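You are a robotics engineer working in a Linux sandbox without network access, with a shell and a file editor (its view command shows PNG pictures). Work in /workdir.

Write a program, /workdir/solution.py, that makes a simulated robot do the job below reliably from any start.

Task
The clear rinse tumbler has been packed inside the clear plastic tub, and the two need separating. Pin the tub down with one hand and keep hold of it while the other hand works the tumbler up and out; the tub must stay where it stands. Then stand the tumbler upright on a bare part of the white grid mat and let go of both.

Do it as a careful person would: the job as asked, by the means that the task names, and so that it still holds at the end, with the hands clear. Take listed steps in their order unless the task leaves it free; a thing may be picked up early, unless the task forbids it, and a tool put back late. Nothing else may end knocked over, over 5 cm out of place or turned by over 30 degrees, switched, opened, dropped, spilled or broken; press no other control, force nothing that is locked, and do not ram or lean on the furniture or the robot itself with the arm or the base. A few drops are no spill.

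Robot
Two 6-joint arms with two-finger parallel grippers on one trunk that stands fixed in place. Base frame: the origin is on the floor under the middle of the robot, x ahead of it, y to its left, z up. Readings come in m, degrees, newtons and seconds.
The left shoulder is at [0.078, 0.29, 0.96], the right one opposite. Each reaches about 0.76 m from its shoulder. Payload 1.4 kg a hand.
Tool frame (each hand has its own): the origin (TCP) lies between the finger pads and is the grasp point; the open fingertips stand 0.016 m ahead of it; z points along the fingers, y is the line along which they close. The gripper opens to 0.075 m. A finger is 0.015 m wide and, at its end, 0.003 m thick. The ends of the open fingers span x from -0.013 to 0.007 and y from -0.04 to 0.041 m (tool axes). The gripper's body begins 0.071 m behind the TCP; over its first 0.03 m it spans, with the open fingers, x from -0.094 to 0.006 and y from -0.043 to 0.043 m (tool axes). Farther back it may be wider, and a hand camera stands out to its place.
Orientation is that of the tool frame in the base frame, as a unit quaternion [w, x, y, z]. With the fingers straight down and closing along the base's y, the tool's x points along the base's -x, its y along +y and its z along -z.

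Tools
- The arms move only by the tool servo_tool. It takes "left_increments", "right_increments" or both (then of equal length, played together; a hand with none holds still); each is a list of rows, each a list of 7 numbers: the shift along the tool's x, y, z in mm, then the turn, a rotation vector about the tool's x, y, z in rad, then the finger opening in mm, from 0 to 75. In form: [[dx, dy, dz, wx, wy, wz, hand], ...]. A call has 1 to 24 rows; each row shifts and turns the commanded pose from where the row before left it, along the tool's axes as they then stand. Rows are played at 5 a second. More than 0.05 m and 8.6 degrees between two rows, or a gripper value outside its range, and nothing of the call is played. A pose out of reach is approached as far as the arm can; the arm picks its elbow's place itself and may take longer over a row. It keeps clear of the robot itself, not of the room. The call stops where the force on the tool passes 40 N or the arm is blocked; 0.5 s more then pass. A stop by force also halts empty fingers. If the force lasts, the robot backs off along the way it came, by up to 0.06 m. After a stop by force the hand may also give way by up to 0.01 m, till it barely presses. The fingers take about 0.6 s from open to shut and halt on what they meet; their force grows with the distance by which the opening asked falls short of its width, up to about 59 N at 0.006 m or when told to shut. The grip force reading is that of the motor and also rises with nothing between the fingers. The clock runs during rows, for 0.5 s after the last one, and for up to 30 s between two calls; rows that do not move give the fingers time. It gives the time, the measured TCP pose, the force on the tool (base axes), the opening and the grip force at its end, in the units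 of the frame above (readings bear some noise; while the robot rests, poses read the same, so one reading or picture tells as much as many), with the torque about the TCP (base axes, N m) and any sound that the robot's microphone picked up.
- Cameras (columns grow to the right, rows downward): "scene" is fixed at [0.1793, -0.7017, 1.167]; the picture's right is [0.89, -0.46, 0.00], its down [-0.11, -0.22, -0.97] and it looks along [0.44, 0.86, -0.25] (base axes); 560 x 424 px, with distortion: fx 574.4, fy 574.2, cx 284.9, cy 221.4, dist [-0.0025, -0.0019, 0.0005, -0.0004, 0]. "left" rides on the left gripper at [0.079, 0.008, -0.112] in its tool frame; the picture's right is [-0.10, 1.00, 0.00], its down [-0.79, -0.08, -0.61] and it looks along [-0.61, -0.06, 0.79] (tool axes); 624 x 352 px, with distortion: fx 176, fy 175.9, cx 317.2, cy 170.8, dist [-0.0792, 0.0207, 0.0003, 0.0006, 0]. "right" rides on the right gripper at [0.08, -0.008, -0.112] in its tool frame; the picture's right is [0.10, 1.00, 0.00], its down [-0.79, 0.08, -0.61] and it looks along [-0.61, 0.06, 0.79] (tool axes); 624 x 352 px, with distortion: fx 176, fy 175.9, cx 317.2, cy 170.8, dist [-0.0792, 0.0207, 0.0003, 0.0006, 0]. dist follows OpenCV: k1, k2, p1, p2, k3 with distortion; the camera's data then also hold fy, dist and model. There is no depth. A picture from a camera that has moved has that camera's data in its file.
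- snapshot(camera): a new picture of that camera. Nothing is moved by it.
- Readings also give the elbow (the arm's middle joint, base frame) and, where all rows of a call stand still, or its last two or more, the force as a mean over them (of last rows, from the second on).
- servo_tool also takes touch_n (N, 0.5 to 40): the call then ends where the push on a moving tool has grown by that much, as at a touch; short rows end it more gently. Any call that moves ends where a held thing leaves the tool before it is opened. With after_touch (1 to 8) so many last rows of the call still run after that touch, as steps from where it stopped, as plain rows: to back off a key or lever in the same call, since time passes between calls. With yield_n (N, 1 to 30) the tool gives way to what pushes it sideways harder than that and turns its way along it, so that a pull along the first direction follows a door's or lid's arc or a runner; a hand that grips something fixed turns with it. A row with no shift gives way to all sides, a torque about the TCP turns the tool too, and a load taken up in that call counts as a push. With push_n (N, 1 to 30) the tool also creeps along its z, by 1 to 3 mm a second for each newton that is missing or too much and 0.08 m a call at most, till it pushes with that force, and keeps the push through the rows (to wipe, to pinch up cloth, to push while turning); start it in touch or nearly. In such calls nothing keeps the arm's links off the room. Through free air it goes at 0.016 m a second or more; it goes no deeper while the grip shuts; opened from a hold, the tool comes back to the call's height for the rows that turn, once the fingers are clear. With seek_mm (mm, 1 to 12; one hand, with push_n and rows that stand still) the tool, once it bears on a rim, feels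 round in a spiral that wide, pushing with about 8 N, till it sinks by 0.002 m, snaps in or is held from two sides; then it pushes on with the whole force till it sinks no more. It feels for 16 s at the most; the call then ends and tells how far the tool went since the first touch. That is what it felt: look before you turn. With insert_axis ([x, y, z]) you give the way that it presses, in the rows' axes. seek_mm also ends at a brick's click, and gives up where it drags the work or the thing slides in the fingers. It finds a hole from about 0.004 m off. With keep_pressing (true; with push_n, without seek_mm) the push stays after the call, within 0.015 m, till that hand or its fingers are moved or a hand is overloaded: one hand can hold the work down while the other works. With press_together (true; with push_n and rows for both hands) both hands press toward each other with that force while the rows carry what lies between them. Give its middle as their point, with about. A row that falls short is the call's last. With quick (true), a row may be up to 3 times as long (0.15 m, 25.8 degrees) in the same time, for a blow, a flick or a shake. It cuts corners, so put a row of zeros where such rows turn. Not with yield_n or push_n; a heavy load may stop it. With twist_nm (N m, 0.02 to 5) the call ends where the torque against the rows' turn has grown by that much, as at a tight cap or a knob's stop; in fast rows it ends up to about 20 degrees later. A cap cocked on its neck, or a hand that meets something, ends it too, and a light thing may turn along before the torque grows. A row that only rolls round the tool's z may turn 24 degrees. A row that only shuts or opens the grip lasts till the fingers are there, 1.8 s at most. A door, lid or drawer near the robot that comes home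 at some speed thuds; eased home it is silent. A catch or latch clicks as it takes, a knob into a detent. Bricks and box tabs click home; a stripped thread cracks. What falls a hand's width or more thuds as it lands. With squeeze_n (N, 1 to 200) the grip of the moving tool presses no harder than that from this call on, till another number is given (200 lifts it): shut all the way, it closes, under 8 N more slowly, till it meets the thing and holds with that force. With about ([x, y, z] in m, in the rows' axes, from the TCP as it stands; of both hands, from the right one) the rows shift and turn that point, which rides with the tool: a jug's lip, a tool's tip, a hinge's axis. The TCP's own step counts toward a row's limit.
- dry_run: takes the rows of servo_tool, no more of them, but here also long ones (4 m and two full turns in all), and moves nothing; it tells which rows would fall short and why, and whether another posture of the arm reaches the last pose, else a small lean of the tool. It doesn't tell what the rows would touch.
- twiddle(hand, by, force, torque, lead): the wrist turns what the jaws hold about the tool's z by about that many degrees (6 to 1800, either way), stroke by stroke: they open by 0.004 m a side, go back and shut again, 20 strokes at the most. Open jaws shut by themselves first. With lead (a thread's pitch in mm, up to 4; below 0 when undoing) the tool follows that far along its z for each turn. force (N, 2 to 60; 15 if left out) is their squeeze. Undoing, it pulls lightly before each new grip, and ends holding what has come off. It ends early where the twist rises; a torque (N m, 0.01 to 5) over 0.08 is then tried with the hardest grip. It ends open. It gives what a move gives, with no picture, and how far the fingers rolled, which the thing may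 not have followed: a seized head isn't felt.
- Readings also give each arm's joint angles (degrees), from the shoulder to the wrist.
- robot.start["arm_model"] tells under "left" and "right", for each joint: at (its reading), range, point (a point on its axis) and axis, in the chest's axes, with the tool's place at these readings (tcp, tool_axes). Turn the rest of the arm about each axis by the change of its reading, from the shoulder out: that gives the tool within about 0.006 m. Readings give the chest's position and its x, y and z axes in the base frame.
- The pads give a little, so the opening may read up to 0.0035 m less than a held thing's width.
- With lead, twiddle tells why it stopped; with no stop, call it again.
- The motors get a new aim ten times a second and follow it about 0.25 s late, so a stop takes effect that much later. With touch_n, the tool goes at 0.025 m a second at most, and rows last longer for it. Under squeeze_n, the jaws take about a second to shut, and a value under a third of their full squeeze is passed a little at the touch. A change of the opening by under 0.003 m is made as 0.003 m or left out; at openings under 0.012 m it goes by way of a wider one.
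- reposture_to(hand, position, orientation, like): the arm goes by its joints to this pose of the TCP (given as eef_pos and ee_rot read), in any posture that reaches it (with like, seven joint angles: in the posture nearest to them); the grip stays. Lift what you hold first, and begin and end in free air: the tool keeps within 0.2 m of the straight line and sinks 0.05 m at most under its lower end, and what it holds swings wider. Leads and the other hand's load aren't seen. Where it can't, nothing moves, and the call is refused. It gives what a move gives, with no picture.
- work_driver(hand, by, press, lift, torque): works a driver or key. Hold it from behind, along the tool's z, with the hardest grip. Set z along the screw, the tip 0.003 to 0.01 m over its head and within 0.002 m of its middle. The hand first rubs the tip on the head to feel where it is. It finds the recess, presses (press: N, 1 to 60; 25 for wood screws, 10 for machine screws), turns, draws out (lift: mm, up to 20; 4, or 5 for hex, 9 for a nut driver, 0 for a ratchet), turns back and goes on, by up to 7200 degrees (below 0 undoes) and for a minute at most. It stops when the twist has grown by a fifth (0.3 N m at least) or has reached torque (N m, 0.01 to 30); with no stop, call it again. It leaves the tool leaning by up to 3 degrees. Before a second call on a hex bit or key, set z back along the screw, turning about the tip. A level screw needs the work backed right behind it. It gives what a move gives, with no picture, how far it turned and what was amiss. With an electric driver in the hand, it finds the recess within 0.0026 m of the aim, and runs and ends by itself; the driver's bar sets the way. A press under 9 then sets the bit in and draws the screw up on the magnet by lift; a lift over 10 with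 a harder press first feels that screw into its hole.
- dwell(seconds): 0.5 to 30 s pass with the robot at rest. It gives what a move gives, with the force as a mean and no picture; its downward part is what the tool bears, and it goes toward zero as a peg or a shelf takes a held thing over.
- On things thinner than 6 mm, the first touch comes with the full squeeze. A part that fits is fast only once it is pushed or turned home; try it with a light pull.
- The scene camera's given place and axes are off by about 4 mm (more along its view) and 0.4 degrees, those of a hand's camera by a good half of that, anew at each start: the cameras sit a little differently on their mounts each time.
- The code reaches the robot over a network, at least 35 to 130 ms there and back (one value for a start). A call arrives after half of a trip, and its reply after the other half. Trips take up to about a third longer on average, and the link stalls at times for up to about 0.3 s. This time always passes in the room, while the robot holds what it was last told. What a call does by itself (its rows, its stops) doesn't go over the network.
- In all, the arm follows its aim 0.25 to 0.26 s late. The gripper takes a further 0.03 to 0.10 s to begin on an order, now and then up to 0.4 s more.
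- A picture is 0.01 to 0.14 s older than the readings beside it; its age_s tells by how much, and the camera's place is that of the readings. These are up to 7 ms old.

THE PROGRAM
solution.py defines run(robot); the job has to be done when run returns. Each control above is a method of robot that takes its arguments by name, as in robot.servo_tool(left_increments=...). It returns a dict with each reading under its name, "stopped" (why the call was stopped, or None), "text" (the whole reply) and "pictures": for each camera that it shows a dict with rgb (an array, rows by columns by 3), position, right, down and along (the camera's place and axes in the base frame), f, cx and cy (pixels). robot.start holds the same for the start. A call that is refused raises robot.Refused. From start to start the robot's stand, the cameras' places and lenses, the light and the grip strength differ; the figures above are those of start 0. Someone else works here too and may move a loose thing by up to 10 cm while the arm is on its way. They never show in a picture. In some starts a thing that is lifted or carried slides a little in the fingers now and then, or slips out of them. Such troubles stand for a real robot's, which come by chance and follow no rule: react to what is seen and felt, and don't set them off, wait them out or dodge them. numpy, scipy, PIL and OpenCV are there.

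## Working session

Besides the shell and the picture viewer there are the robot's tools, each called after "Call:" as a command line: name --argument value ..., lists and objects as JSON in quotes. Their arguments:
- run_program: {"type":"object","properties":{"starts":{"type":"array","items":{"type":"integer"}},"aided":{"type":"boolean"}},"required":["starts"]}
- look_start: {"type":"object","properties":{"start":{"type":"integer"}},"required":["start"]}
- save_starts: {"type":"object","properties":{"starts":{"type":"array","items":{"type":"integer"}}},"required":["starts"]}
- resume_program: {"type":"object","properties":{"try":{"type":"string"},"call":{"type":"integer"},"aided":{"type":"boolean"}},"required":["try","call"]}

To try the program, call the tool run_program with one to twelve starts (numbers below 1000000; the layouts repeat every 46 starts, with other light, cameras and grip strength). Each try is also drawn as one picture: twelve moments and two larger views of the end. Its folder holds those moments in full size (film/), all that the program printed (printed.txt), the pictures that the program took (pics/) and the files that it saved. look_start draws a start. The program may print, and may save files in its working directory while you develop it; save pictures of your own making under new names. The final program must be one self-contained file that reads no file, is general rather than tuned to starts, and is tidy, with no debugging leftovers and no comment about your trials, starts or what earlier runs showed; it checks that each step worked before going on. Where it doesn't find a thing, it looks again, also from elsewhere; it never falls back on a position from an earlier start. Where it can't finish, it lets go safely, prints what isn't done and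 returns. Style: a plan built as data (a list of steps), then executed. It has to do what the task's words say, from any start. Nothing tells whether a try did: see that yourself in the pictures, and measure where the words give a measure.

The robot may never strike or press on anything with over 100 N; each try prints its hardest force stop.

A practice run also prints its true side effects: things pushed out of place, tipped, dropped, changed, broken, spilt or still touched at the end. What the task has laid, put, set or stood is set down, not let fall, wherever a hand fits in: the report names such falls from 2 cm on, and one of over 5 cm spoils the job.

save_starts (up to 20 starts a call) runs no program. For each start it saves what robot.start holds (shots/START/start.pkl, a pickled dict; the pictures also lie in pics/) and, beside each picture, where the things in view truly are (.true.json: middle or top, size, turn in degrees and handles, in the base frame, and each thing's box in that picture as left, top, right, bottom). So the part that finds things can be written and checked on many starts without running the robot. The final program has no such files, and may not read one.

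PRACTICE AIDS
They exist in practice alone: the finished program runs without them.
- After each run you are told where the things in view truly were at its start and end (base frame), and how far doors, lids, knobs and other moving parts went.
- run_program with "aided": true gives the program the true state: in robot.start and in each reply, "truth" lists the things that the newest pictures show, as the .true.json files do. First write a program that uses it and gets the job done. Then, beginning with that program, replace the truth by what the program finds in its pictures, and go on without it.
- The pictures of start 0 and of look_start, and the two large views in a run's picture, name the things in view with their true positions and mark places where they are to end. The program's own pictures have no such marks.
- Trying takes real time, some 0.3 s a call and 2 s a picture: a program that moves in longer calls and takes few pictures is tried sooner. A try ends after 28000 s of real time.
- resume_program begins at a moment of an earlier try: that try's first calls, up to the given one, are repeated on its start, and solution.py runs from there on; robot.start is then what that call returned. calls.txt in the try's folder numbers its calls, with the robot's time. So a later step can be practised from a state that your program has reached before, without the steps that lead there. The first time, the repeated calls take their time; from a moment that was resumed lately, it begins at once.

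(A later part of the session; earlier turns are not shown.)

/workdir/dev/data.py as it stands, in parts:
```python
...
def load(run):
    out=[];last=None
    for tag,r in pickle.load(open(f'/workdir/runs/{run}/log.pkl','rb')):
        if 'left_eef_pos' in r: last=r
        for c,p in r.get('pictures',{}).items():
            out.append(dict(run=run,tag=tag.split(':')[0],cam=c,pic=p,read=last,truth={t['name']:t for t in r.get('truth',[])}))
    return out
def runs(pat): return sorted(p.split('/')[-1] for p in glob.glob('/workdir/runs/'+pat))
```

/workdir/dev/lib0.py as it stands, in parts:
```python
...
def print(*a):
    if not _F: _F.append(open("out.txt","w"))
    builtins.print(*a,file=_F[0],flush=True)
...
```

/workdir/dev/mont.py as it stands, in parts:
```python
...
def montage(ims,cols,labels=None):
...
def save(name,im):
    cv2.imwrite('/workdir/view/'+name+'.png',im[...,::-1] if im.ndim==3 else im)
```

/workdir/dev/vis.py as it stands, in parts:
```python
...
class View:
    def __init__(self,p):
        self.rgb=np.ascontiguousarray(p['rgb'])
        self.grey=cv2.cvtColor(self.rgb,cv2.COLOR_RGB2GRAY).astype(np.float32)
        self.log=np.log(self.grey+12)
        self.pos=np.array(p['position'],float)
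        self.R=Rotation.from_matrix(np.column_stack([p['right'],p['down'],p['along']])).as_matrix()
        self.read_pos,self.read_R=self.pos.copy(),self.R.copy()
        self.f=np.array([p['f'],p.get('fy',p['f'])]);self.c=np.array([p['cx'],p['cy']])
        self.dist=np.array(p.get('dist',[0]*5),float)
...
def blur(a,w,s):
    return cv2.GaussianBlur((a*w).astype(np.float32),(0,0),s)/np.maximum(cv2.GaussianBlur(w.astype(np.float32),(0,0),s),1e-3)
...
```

```bash
cd /workdir; cat > dev/p1_vision.py <<'E'
"""Take the clear tumbler out of the clear tub and stand it on a bare part of the grid mat.

One hand pinches the tub's free end wall and presses it onto the table. The other pinches the
tumbler's wall, draws it out and sets it down. Each hand steers by its own camera, which is first
levelled on the straight edges of the room, because the wrist is not quite where it reads.
Lengths are in metres and angles in radians.
"""
from collections import namedtuple

import cv2
import numpy as np
from scipy import ndimage
from scipy.optimize import least_squares
from scipy.spatial.transform import Rotation

UP = np.array([0.0, 0.0, 1.0])
TABLE_Z = 0.76

RIM_RADIUS = 0.0385
TUMBLER_HEIGHT = 0.092
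FOOT_RADIUS = 0.035
FLOOR_RING_RADIUS = 0.032       # the line where the tumbler's floor meets its wall
FLOOR_RING_DEPTH = 0.082        # below the rim
TUMBLER_TAPER = np.radians(3)
TUMBLER_WEIGHT = 3.0

TUB_HEIGHT = 0.061
TUB_FLOOR = 0.005
TUB_HALF_LENGTH, TUB_HALF_WIDTH = 0.081, 0.045
TUB_END_WALL = 0.076            # from the tub's middle to the middle of an end wall, at the top
TUB_TAPER = np.radians(5)

GRID_PITCH = 0.0127
MAT_THICKNESS = 0.002


# ---------------------------------------------------------------------------------- geometry

def turn(vector):
    """Rotation matrix of a rotation vector."""
    return cv2.Rodrigues(np.asarray(vector, float))[0]


def turn_of(matrix):
    return Rotation.from_matrix(matrix).as_rotvec()


def unit(vectors):
    vectors = np.asarray(vectors, float)
    return vectors / np.maximum(np.linalg.norm(vectors, axis=-1, keepdims=True), 1e-12)


def turn_between(a, b):
    """The least rotation that takes the unit vector a to b."""
    return turn(unit(np.cross(a, b)) * np.arccos(np.clip(a @ b, -1, 1)))


def flat(vector):
    return np.array([vector[0], vector[1], 0.0])


def circle(centre, radius, count, axis=UP):
    angle = np.arange(count) * 2 * np.pi / count
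    points = np.stack([np.cos(angle), np.sin(angle), np.zeros(count)], 1)
    return np.asarray(centre)[..., None, :] + radius * points @ turn_between(UP, axis).T


def rounded_box(half_length, half_width, corner, height, count):
    angle = np.linspace(0, np.pi / 2, 12)
    arc = np.stack([half_length - corner + corner * np.cos(angle),
                    half_width - corner + corner * np.sin(angle)], 1)
    loop = np.vstack([arc, arc[::-1] * [-1, 1], -arc, arc[::-1] * [1, -1], arc[:1]])
    along = np.r_[0, np.cumsum(np.linalg.norm(np.diff(loop, axis=0), axis=1))]
    at = np.linspace(0, along[-1], count, endpoint=False)
    return np.stack([np.interp(at, along, loop[:, 0]), np.interp(at, along, loop[:, 1]),
                     np.full(count, height)], 1)


def loop_normals(loop):
    """Unit normals of closed 2-D loops; outward if a loop runs anticlockwise."""
    tangent = np.roll(loop, -1, -2) - np.roll(loop, 1, -2)
    return unit(np.stack([tangent[..., 1], -tangent[..., 0]], -1))


# ---------------------------------------------------------------------------------- pictures

def sample(image, pixels):
    return ndimage.map_coordinates(image, [pixels[..., 1], pixels[..., 0]], order=1, mode="nearest")


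def smooth(image, sigma):
    return cv2.GaussianBlur(image.astype(np.float32), (0, 0), sigma)


def smooth_over(image, mask, sigma):
    return smooth(image * mask, sigma) / np.maximum(smooth(mask, sigma), 1e-3)


class View:
    """A picture and the camera that took it."""

    def __init__(self, picture):
        self.rgb = np.ascontiguousarray(picture["rgb"])
        self.grey = cv2.cvtColor(self.rgb, cv2.COLOR_RGB2GRAY).astype(np.float32)
        self.tone = np.log(self.grey + 12)
        self.position = np.array(picture["position"], float)
        axes = np.column_stack([picture["right"], picture["down"], picture["along"]])
        self.axes = Rotation.from_matrix(axes).as_matrix()
        self.focal = np.array([picture["f"], picture.get("fy", picture["f"])], float)
        self.middle = np.array([picture["cx"], picture["cy"]], float)
        self.lens = np.array(picture.get("dist", np.zeros(5)), float)
        soft = smooth(self.grey, 1.0)
        black = (soft < 0.42 * np.percentile(soft, 75)).astype(np.uint8)
        black = cv2.morphologyEx(black, cv2.MORPH_OPEN, np.ones((5, 5), np.uint8))
        self.unhidden = 1 - cv2.dilate(black, np.ones((5, 5), np.uint8)).astype(np.float32)

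    def distortion(self, x, y):
        k1, k2, p1, p2, k3 = self.lens
        r2 = np.minimum(x * x + y * y, 9)
        return (1 + r2 * (k1 + r2 * (k2 + r2 * k3)),
                2 * p1 * x * y + p2 * (r2 + 2 * x * x), p1 * (r2 + 2 * y * y) + 2 * p2 * x * y)

    def project(self, points):
        local = (np.asarray(points, float) - self.position) @ self.axes
        depth = np.maximum(local[..., 2], 1e-3)
        x, y = local[..., 0] / depth, local[..., 1] / depth
        scale, dx, dy = self.distortion(x, y)
        return np.stack([x * scale + dx, y * scale + dy], -1) * self.focal + self.middle

    def rays(self, pixels):
        seen = (np.asarray(pixels, float) - self.middle) / self.focal
        x, y = seen[..., 0], seen[..., 1]
        for _ in range(12):
            scale, dx, dy = self.distortion(x, y)
            x, y = (seen[..., 0] - dx) / scale, (seen[..., 1] - dy) / scale
        return unit(np.stack([x, y, np.ones_like(x)], -1)) @ self.axes.T

    def inside(self, pixels):
        size = np.array(self.grey.shape[::-1])
        return ((pixels > 2) & (pixels < size - 3)).all(-1)

    def visible(self, pixels):
        """1 where the picture shows the room, 0 outside it or on black things such as the hands."""
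        return self.inside(pixels) * sample(self.unhidden, pixels)

    def swing(self, rotation, pivot):
        self.axes = rotation @ self.axes
        self.position = pivot + rotation @ (self.position - pivot)

    def plan(self, z, centre, reach, step):
        """A square grid of points on a level plane, and where they lie in the picture."""
        offsets = np.arange(-reach, reach, step)
        x, y = np.meshgrid(centre[0] + offsets, centre[1] + offsets, indexing="ij")
        points = np.stack([x, y, np.full_like(x, z)], -1)
        return points, self.project(points)


class Edges:
    """The straight edges in a view; most of them run along the room's three axes."""

    def __init__(self, view):
        large = cv2.resize(view.grey, None, fx=2, fy=2, interpolation=cv2.INTER_CUBIC)
        large = np.clip(large * 200 / np.percentile(large, 85), 0, 255).astype(np.uint8)
        found = cv2.createLineSegmentDetector(cv2.LSD_REFINE_STD, 0.8, 0.8, 1.0).detect(large)[0]
        ends = np.zeros((0, 2, 2)) if found is None else (found.reshape(-1, 2, 2) + 0.5) / 2 - 0.5
        length = np.linalg.norm(ends[:, 1] - ends[:, 0], axis=1)
        keep = (length > 8) & (view.visible(ends.mean(1)) > 0.99)
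        rays = view.rays(ends[keep])
        self.length = length[keep]
        self.normal = unit(np.cross(rays[:, 0], rays[:, 1]))
        self.sight = unit(rays.sum(1))

    def misfit(self, axes):
        """Angle between each edge and each of the axes (columns), as the camera sees them."""
        sine = np.sqrt(1 - np.minimum((self.sight @ axes) ** 2, 0.99))
        return self.normal @ axes / sine

    def support(self, axes, slack):
        misfit = np.abs(self.misfit(axes)).min(1) / np.hypot(0.7 / self.length, slack)
        return np.sum(np.sqrt(self.length) / (1 + misfit ** 2))

    def room_axes(self):
        choices = [turn(UP * yaw) for yaw in np.radians(np.arange(-45, 45, 0.25))]
        return max(choices, key=lambda axes: self.support(axes[:, :2], 0.01))

    def camera_skew(self, room, guess):
        """The rotation of the camera that lines the edges up with the room."""
        def refine(skew):
            rows = np.arange(len(self.length))
            for slack in np.repeat([0.05, 0.03, 0.015, 0.008, 0.004, 0.003, 0.003], 2):
                misfit = self.misfit(turn(-skew) @ room)
                pick = rows, np.abs(misfit).argmin(1)
                slope = np.stack([(self.misfit(turn(-skew - nudge) @ room) - misfit)[pick] / 1e-4
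                                  for nudge in 1e-4 * np.eye(3)], 1)
                sigma = np.hypot(0.35 / self.length, slack)
                weight = 1 / sigma ** 2 / (1 + (misfit[pick] / sigma / 2) ** 2) ** 2
                prior = 1 / 0.06 ** 2
                skew = skew - np.linalg.solve(slope.T * weight @ slope + prior * np.eye(3),
                                              slope.T * weight @ misfit[pick] + prior * (skew - start))
            return skew

        start = turn_of(guess)
        fits = [refine(start + nudge) for nudge in np.vstack([np.zeros(3), 0.07 * np.eye(3), -0.07 * np.eye(3)])]
        return turn(max(fits, key=lambda skew: self.support(turn(-skew) @ room, 0.007)))


# ---------------------------------------------------------------------------------- the tumbler

class Tumbler(namedtuple("Tumbler", "rim axis score")):
    """rim: middle of the opening; axis: from the foot to the opening."""

    @property
    def foot(self):
        return self.rim - TUMBLER_HEIGHT * self.axis

    @property
    def lean(self):
        return np.arccos(np.clip(self.axis[2], -1, 1))


def darkness(tone, pixels, normals):
    """How much darker a line is than the darker of its two sides."""
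    sides = np.minimum(sample(tone, pixels + 2.8 * normals), sample(tone, pixels - 2.8 * normals))
    return sides - sample(tone, pixels)


def ring_score(view, tone, rings, shifts=(0,)):
    pixels = view.project(rings)
    normals = loop_normals(pixels)
    dark = np.max([darkness(tone, pixels + shift * normals, normals) for shift in shifts], 0)
    return (np.clip(dark / 0.2, -0.2, 1) * view.inside(pixels)).mean(-1)


def trace_ring(view, tone, ring, reach):
    """The darkest line within reach pixels of a ring: its points, their normals and weights."""
    pixels = view.project(ring)
    normals = loop_normals(pixels)
    shifts = np.arange(-reach, reach + 0.01, 0.25)
    across = normals[:, None]
    probes = pixels[:, None] + shifts[:, None] * across
    dark = darkness(tone, probes, across)
    valley = (sample(tone, probes + 2.5 * across) + sample(tone, probes - 2.5 * across)) / 2 - sample(tone, probes)
    best = (dark + valley).argmax(1)
    pick = np.arange(len(ring)), best
    found = (dark[pick] > 0.06) & (best > 0) & (best < len(shifts) - 1) & view.inside(pixels)
    return probes[pick], normals, np.clip(dark[pick] / 0.25, 0, 1) * found


def fit_tumbler(view, rim, axis=UP, may_lean=False, reach=4):
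    """Pull a tumbler onto the dark lines of its rim and, if it may lean, of its floor."""
    tone = smooth(view.tone, 0.7)
    frame = turn_between(UP, axis)

    def rings(state):
        leaning = frame @ turn([state[3], state[4], 0]) @ UP
        shapes = [circle(state[:3], RIM_RADIUS, 96, leaning)]
        if may_lean:
            shapes.append(circle(state[:3] - FLOOR_RING_DEPTH * leaning, FLOOR_RING_RADIUS, 48, leaning))
        return shapes

    def misfit(state, traces):
        gaps = [((view.project(ring) - points) * normals).sum(1) * weight
                for ring, (points, normals, weight) in zip(rings(state), traces)]
        return np.concatenate(gaps + [state[3:] * (3 if may_lean else 1e3)])

    state = np.r_[rim, 0, 0]
    for limit in (reach, 2.5, 1.5):
        traces = [trace_ring(view, tone, ring, limit) for ring in rings(state)]
        if np.count_nonzero(traces[0][2]) < 15:
            return Tumbler(state[:3], axis, 0.0)
        state = least_squares(misfit, state, args=(traces,), loss="cauchy", f_scale=0.4,
                              x_scale=[1e-3] * 3 + [1e-2] * 2, max_nfev=15).x
    score = ring_score(view, smooth(view.tone, 0.9), rings(state)[0])
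    return Tumbler(state[:3], frame @ turn([state[3], state[4], 0]) @ UP, float(score))


def find_tumblers(view, rim, reach):
    """Upright tumblers whose rim lies within reach of the given place, the likeliest first."""
    tone = smooth(view.tone, 0.9)
    closed = cv2.morphologyEx(tone, cv2.MORPH_CLOSE, cv2.getStructuringElement(cv2.MORPH_ELLIPSE, (7, 7)))
    lines = np.clip((closed - tone) / 0.2, 0, 1)
    step = 0.002
    off_rim = np.hypot(*np.meshgrid(*[np.arange(-26, 27) * step] * 2)) - RIM_RADIUS
    on, beside = np.exp(-0.5 * (off_rim / step) ** 2), np.exp(-0.5 * ((np.abs(off_rim) - 0.007) / step) ** 2)
    kernel = (on / on.sum() - 0.6 * beside / beside.sum()).astype(np.float32)
    seeds = []
    for rise in (-0.02, -0.01, 0, 0.01, 0.02):
        points, pixels = view.plan(rim[2] + rise, rim, reach + RIM_RADIUS, step)
        match = cv2.filter2D(sample(lines, pixels) * view.inside(pixels), -1, kernel,
                             borderType=cv2.BORDER_CONSTANT)
        peaks = match == cv2.dilate(match, np.ones((7, 7), np.uint8))
        seeds.extend(points[peaks][np.argsort(-match[peaks])[:8]])
    seeds = np.array(seeds)
    scores = ring_score(view, tone, circle(seeds, RIM_RADIUS, 48), (-1.5, 0, 1.5))
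    fits = [fit_tumbler(view, seed) for seed in seeds[np.argsort(-scores)[:6]]]
    kept = []
    for fit in sorted(fits, key=lambda fit: -fit.score):
        new = all(np.linalg.norm(fit.rim - other.rim) > 0.02 for other in kept)
        if new and fit.score > 0.35 and abs(fit.rim[2] - rim[2]) < 0.035:
            kept.append(fit)
    return kept


# ---------------------------------------------------------------------------------- the tub

Tub = namedtuple("Tub", "foot length_axis score")
TUB_RIM_LINE = rounded_box(TUB_HALF_LENGTH, TUB_HALF_WIDTH, 0.027, TUB_HEIGHT - 0.001, 110)
TUB_FOOT_LINE = rounded_box(0.070, 0.034, 0.020, 0.002, 90)


def tub_scores(view, tone, poses, z, half_step):
    """For poses (x, y, yaw): how much of the tub's outline is darker inside than outside."""
    total = count = 0
    cos, sin = np.cos(poses[:, 2:]), np.sin(poses[:, 2:])
    for line in (TUB_RIM_LINE, TUB_FOOT_LINE):
        x = poses[:, :1] + cos * line[:, 0] - sin * line[:, 1]
        y = poses[:, 1:2] + sin * line[:, 0] + cos * line[:, 1]
        points = np.stack([x, y, np.full_like(x, z + line[0, 2])], -1)
        pixels = view.project(points)
        outward = -loop_normals(pixels)
        step = sample(tone, pixels + half_step * outward) - sample(tone, pixels - half_step * outward)
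        weight = view.visible(pixels)
        if line is TUB_FOOT_LINE:
            weight *= (loop_normals(points[..., :2]) * (view.position - points)[..., :2]).sum(-1) > 0.02
        total = total + (np.tanh(step / 0.05) * weight).sum(1)
        count = count + weight.sum(1)
    return total / np.maximum(count, 100)


def fit_tub(view, foot, length_axis, reach=0.004):
    tone = smooth(view.tone, 0.8)
    pose = np.array([foot[0], foot[1], np.arctan2(length_axis[1], length_axis[0])])
    nudges = np.stack(np.meshgrid(*[np.linspace(-1, 1, 5)] * 3), -1).reshape(-1, 3) * [reach, reach, 0.05]
    for scale in (1, 0.5, 0.25, 0.12):
        poses = pose + scale * nudges
        scores = tub_scores(view, tone, poses, foot[2], 1.3)
        pose = poses[scores.argmax()]
    return Tub(np.array([pose[0], pose[1], foot[2]]), turn(UP * pose[2])[:, 0], float(scores.max()))


def find_tub_round(view, tumbler):
    """The tub that the tumbler stands in; its length axis points to the end that has room."""
    z = tumbler.foot[2] - TUB_FLOOR
    yaw, offset = [grid.ravel() for grid in np.meshgrid(np.radians(np.arange(0, 360, 4)),
                                                        np.arange(0, 0.043, 0.003))]
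    poses = np.stack([tumbler.rim[0] + offset * np.cos(yaw), tumbler.rim[1] + offset * np.sin(yaw), yaw], 1)
    scores = tub_scores(view, smooth(view.tone, 1.2), poses, z, 2.0)
    fits = [fit_tub(view, [x, y, z], turn(UP * yaw)[:, 0]) for x, y, yaw in poses[np.argsort(-scores)[:3]]]
    return max(fits, key=lambda tub: tub.score)


# ---------------------------------------------------------------------------------- the mat

class Mat:
    """The grid mat as one view shows it: its height and how much bare grid lies round each point."""

    STEP = 0.0015

    def __init__(self, view, centre, reach):
        self.rectify(view, centre[2], centre, reach)
        wave = self.grid_wave(0.2)
        z = view.position[2] - (view.position[2] - centre[2]) * GRID_PITCH * np.linalg.norm(wave)
        self.rectify(view, z, centre, reach)
        wave = self.grid_wave(0.03)
        self.z = z

        strength = []
        for direction in (wave, np.array([-wave[1], wave[0]])):
            phase = 2 * np.pi * self.points[..., :2] @ direction
            parts = [smooth_over(self.lines * part, self.seen, 0.007 / self.STEP)
                     for part in (np.cos(phase), np.sin(phase))]
            strength.append(2 * np.hypot(*parts))
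        strength = np.maximum(*strength) * self.seen
        typical = cv2.erode(strength, np.ones((20, 20), np.uint8)).max()
        grid = strength > max(0.55 * typical, 0.012)

        cell = (round(GRID_PITCH / self.STEP),) * 2
        shade = cv2.blur(self.tone * self.seen, cell) / np.maximum(cv2.blur(self.seen, cell), 1e-3)
        plain = grid
        for _ in range(4):
            self.blotch = shade - smooth_over(shade, plain, 0.016 / self.STEP)
            plain = grid & (np.abs(self.blotch) < 0.04)
        self.grid = grid
        self.bare = plain
        self.room = ndimage.distance_transform_edt(np.pad(self.bare, 1))[1:-1, 1:-1] * self.STEP

    def rectify(self, view, z, centre, reach):
        self.points, pixels = view.plan(z, centre, reach, self.STEP)
        self.seen = (view.visible(pixels) > 0.99).astype(np.float32)
        self.tone = sample(view.tone, pixels)
        detail = self.tone - smooth_over(self.tone, self.seen, 0.004 / self.STEP)
        self.lines = np.clip(detail, -0.12, 0.12) * self.seen

    def grid_wave(self, tolerance):
        """Wave vector (1/m) of the strongest set of lines that are about a grid pitch apart."""
        size = 1024
        power = np.abs(np.fft.rfft2(self.lines, (size, size)))
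        waves = np.stack(np.meshgrid(np.fft.fftfreq(size, self.STEP), np.fft.rfftfreq(size, self.STEP),
                                     indexing="ij"), -1)
        power *= np.abs(np.linalg.norm(waves, axis=-1) * GRID_PITCH - 1) < tolerance
        peak = waves.reshape(-1, 2)[power.argmax()]
        weight = np.maximum(power - 0.7 * power.max(), 0) * (np.linalg.norm(waves - peak, axis=-1) < 6)
        return np.tensordot(weight, waves, 2) / weight.sum() if weight.any() else np.array([0, 1 / GRID_PITCH])

    def room_at(self, point):
        index = np.round((point[:2] - self.points[0, 0, :2]) / self.STEP).astype(int)
        return self.room[tuple(index)] if (index >= 0).all() and (index < self.room.shape).all() else 0.0

    def places(self, near, least_room):
        """Bare places, the best first: much room round them and, second to that, close to near."""
        merit = np.minimum(self.room, 0.062) - 0.08 * np.linalg.norm(self.points[..., :2] - near[:2], axis=-1)
        merit[self.room < least_room] = -np.inf
        while np.isfinite(merit.max()):
            best = self.points[np.unravel_index(merit.argmax(), merit.shape)]
            yield best
            merit[np.linalg.norm(self.points - best, axis=-1) < 0.015] = -np.inf
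E
cat > dev/t8.py <<'E'
import sys,time;sys.path.insert(0,'/workdir/dev')
from p1_vision import *;from data import *;from mont import *
import p1_vision as V
np.set_printoptions(precision=1,suppress=True,linewidth=200,sign=' ')
def mview(d):
    v=View(d['pic']);v.swing(Edges(v).camera_skew(np.eye(3),np.eye(3)),np.array(d['read'][d['cam']+'_eef_pos']));return v
def matim(m,pl):
    g=np.clip((m.tone-np.median(m.tone[m.grid]) if m.grid.any() else m.tone-5)*300+170,0,255)
    im=np.dstack([g]*3);im[~m.grid]*=[1,.6,.6];im[m.grid&~m.bare]*=[.5,.5,1];im=im.astype(np.uint8)
    if pl is not None:
        i=np.round((pl[:2]-m.points[0,0,:2])/m.STEP).astype(int);cv2.circle(im,(int(i[1]),int(i[0])),int(0.035/m.STEP),(0,200,0),1)
    return im[::-1,::-1]
if __name__=='__main__':
  ims=[];lab=[];FR=[]
  for run in runs('007*'):
    D=load(run);g=np.array(D[0]['truth']['brush glass']['centre']);g[2]=0.857;t=np.array(D[0]['truth']['box for scraps']['centre']);o=''
    for d in D:
        if d['cam']=='scene' or d['tag']=='start':continue
        v=mview(d)
        if d['cam']=='left' and d['tag'] in('survey','mat'):
            t0=time.time();c=np.array([0.58,0.1,0.762]) if d['tag']=='survey' else np.array([t[0]+0.13,t[1]+0.2,0.762]);m=Mat(v,c,0.25 if d['tag']=='survey' else 0.15)
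            pl=next(m.places(g,0.03),None);ims.append(cv2.resize(matim(m,pl),(250,250),interpolation=cv2.INTER_AREA));lab.append(run[-3:])
            o+=f" {d['tag']} z{m.z*1000-762:.0f} "+(f"{np.round((pl-t)[:2]*1000)} room {m.room_at(pl)*1000:.0f}" if pl is not None else 'none')+f' {time.time()-t0:.1f}s'
        if d['tag']=='mat':continue
        f=find_tumblers(v,g,0.25)[0];tb=find_tub_round(v,f);l=fit_tumbler(v,f.rim,may_lean=True)
        if d['tag']=='survey':o+=f' [{f.score:.2f} {tb.score:.2f} z{f.rim[2]*1000-857:.0f}]'
        P,N,W=trace_ring(v,smooth(v.tone,0.7),circle(f.rim-0.082*UP,0.032,96),3)
        FR.append((d['cam'],d['tag'],v,f.rim,P,N,W,np.degrees(l.axis[:2]),(l.rim-f.rim)*1000))
    print(run[-3:],o)
  for sel in [('left',),('right',),('left','right')]:
    r=least_squares(lambda x:np.concatenate([((v.project(circle(rim-x[0]*UP,x[1],96))-P)*N).sum(1)*W for c,t,v,rim,P,N,W,_,_ in FR if c in sel]),[0.082,0.032],loss='cauchy',f_scale=0.5,x_scale=1e-3).x;print(sel,r*1000)
  for k in sorted({f[:2] for f in FR}): a=np.array([np.r_[f[7],f[8]] for f in FR if f[:2]==k]);print(k,a.mean(0),a.std(0))
  save('m',montage(ims,7,lab))
E
python3 dev/t8.py
```

```text
Traceback (most recent call last):
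  File "/workdir/dev/t8.py", line 25, in <module>
    f=find_tumblers(v,g,0.25)[0];tb=find_tub_round(v,f);l=fit_tumbler(v,f.rim,may_lean=True)
      ~~~~~~~~~~~~~~~~~~~~~~~^^^
IndexError: list index out of range
```

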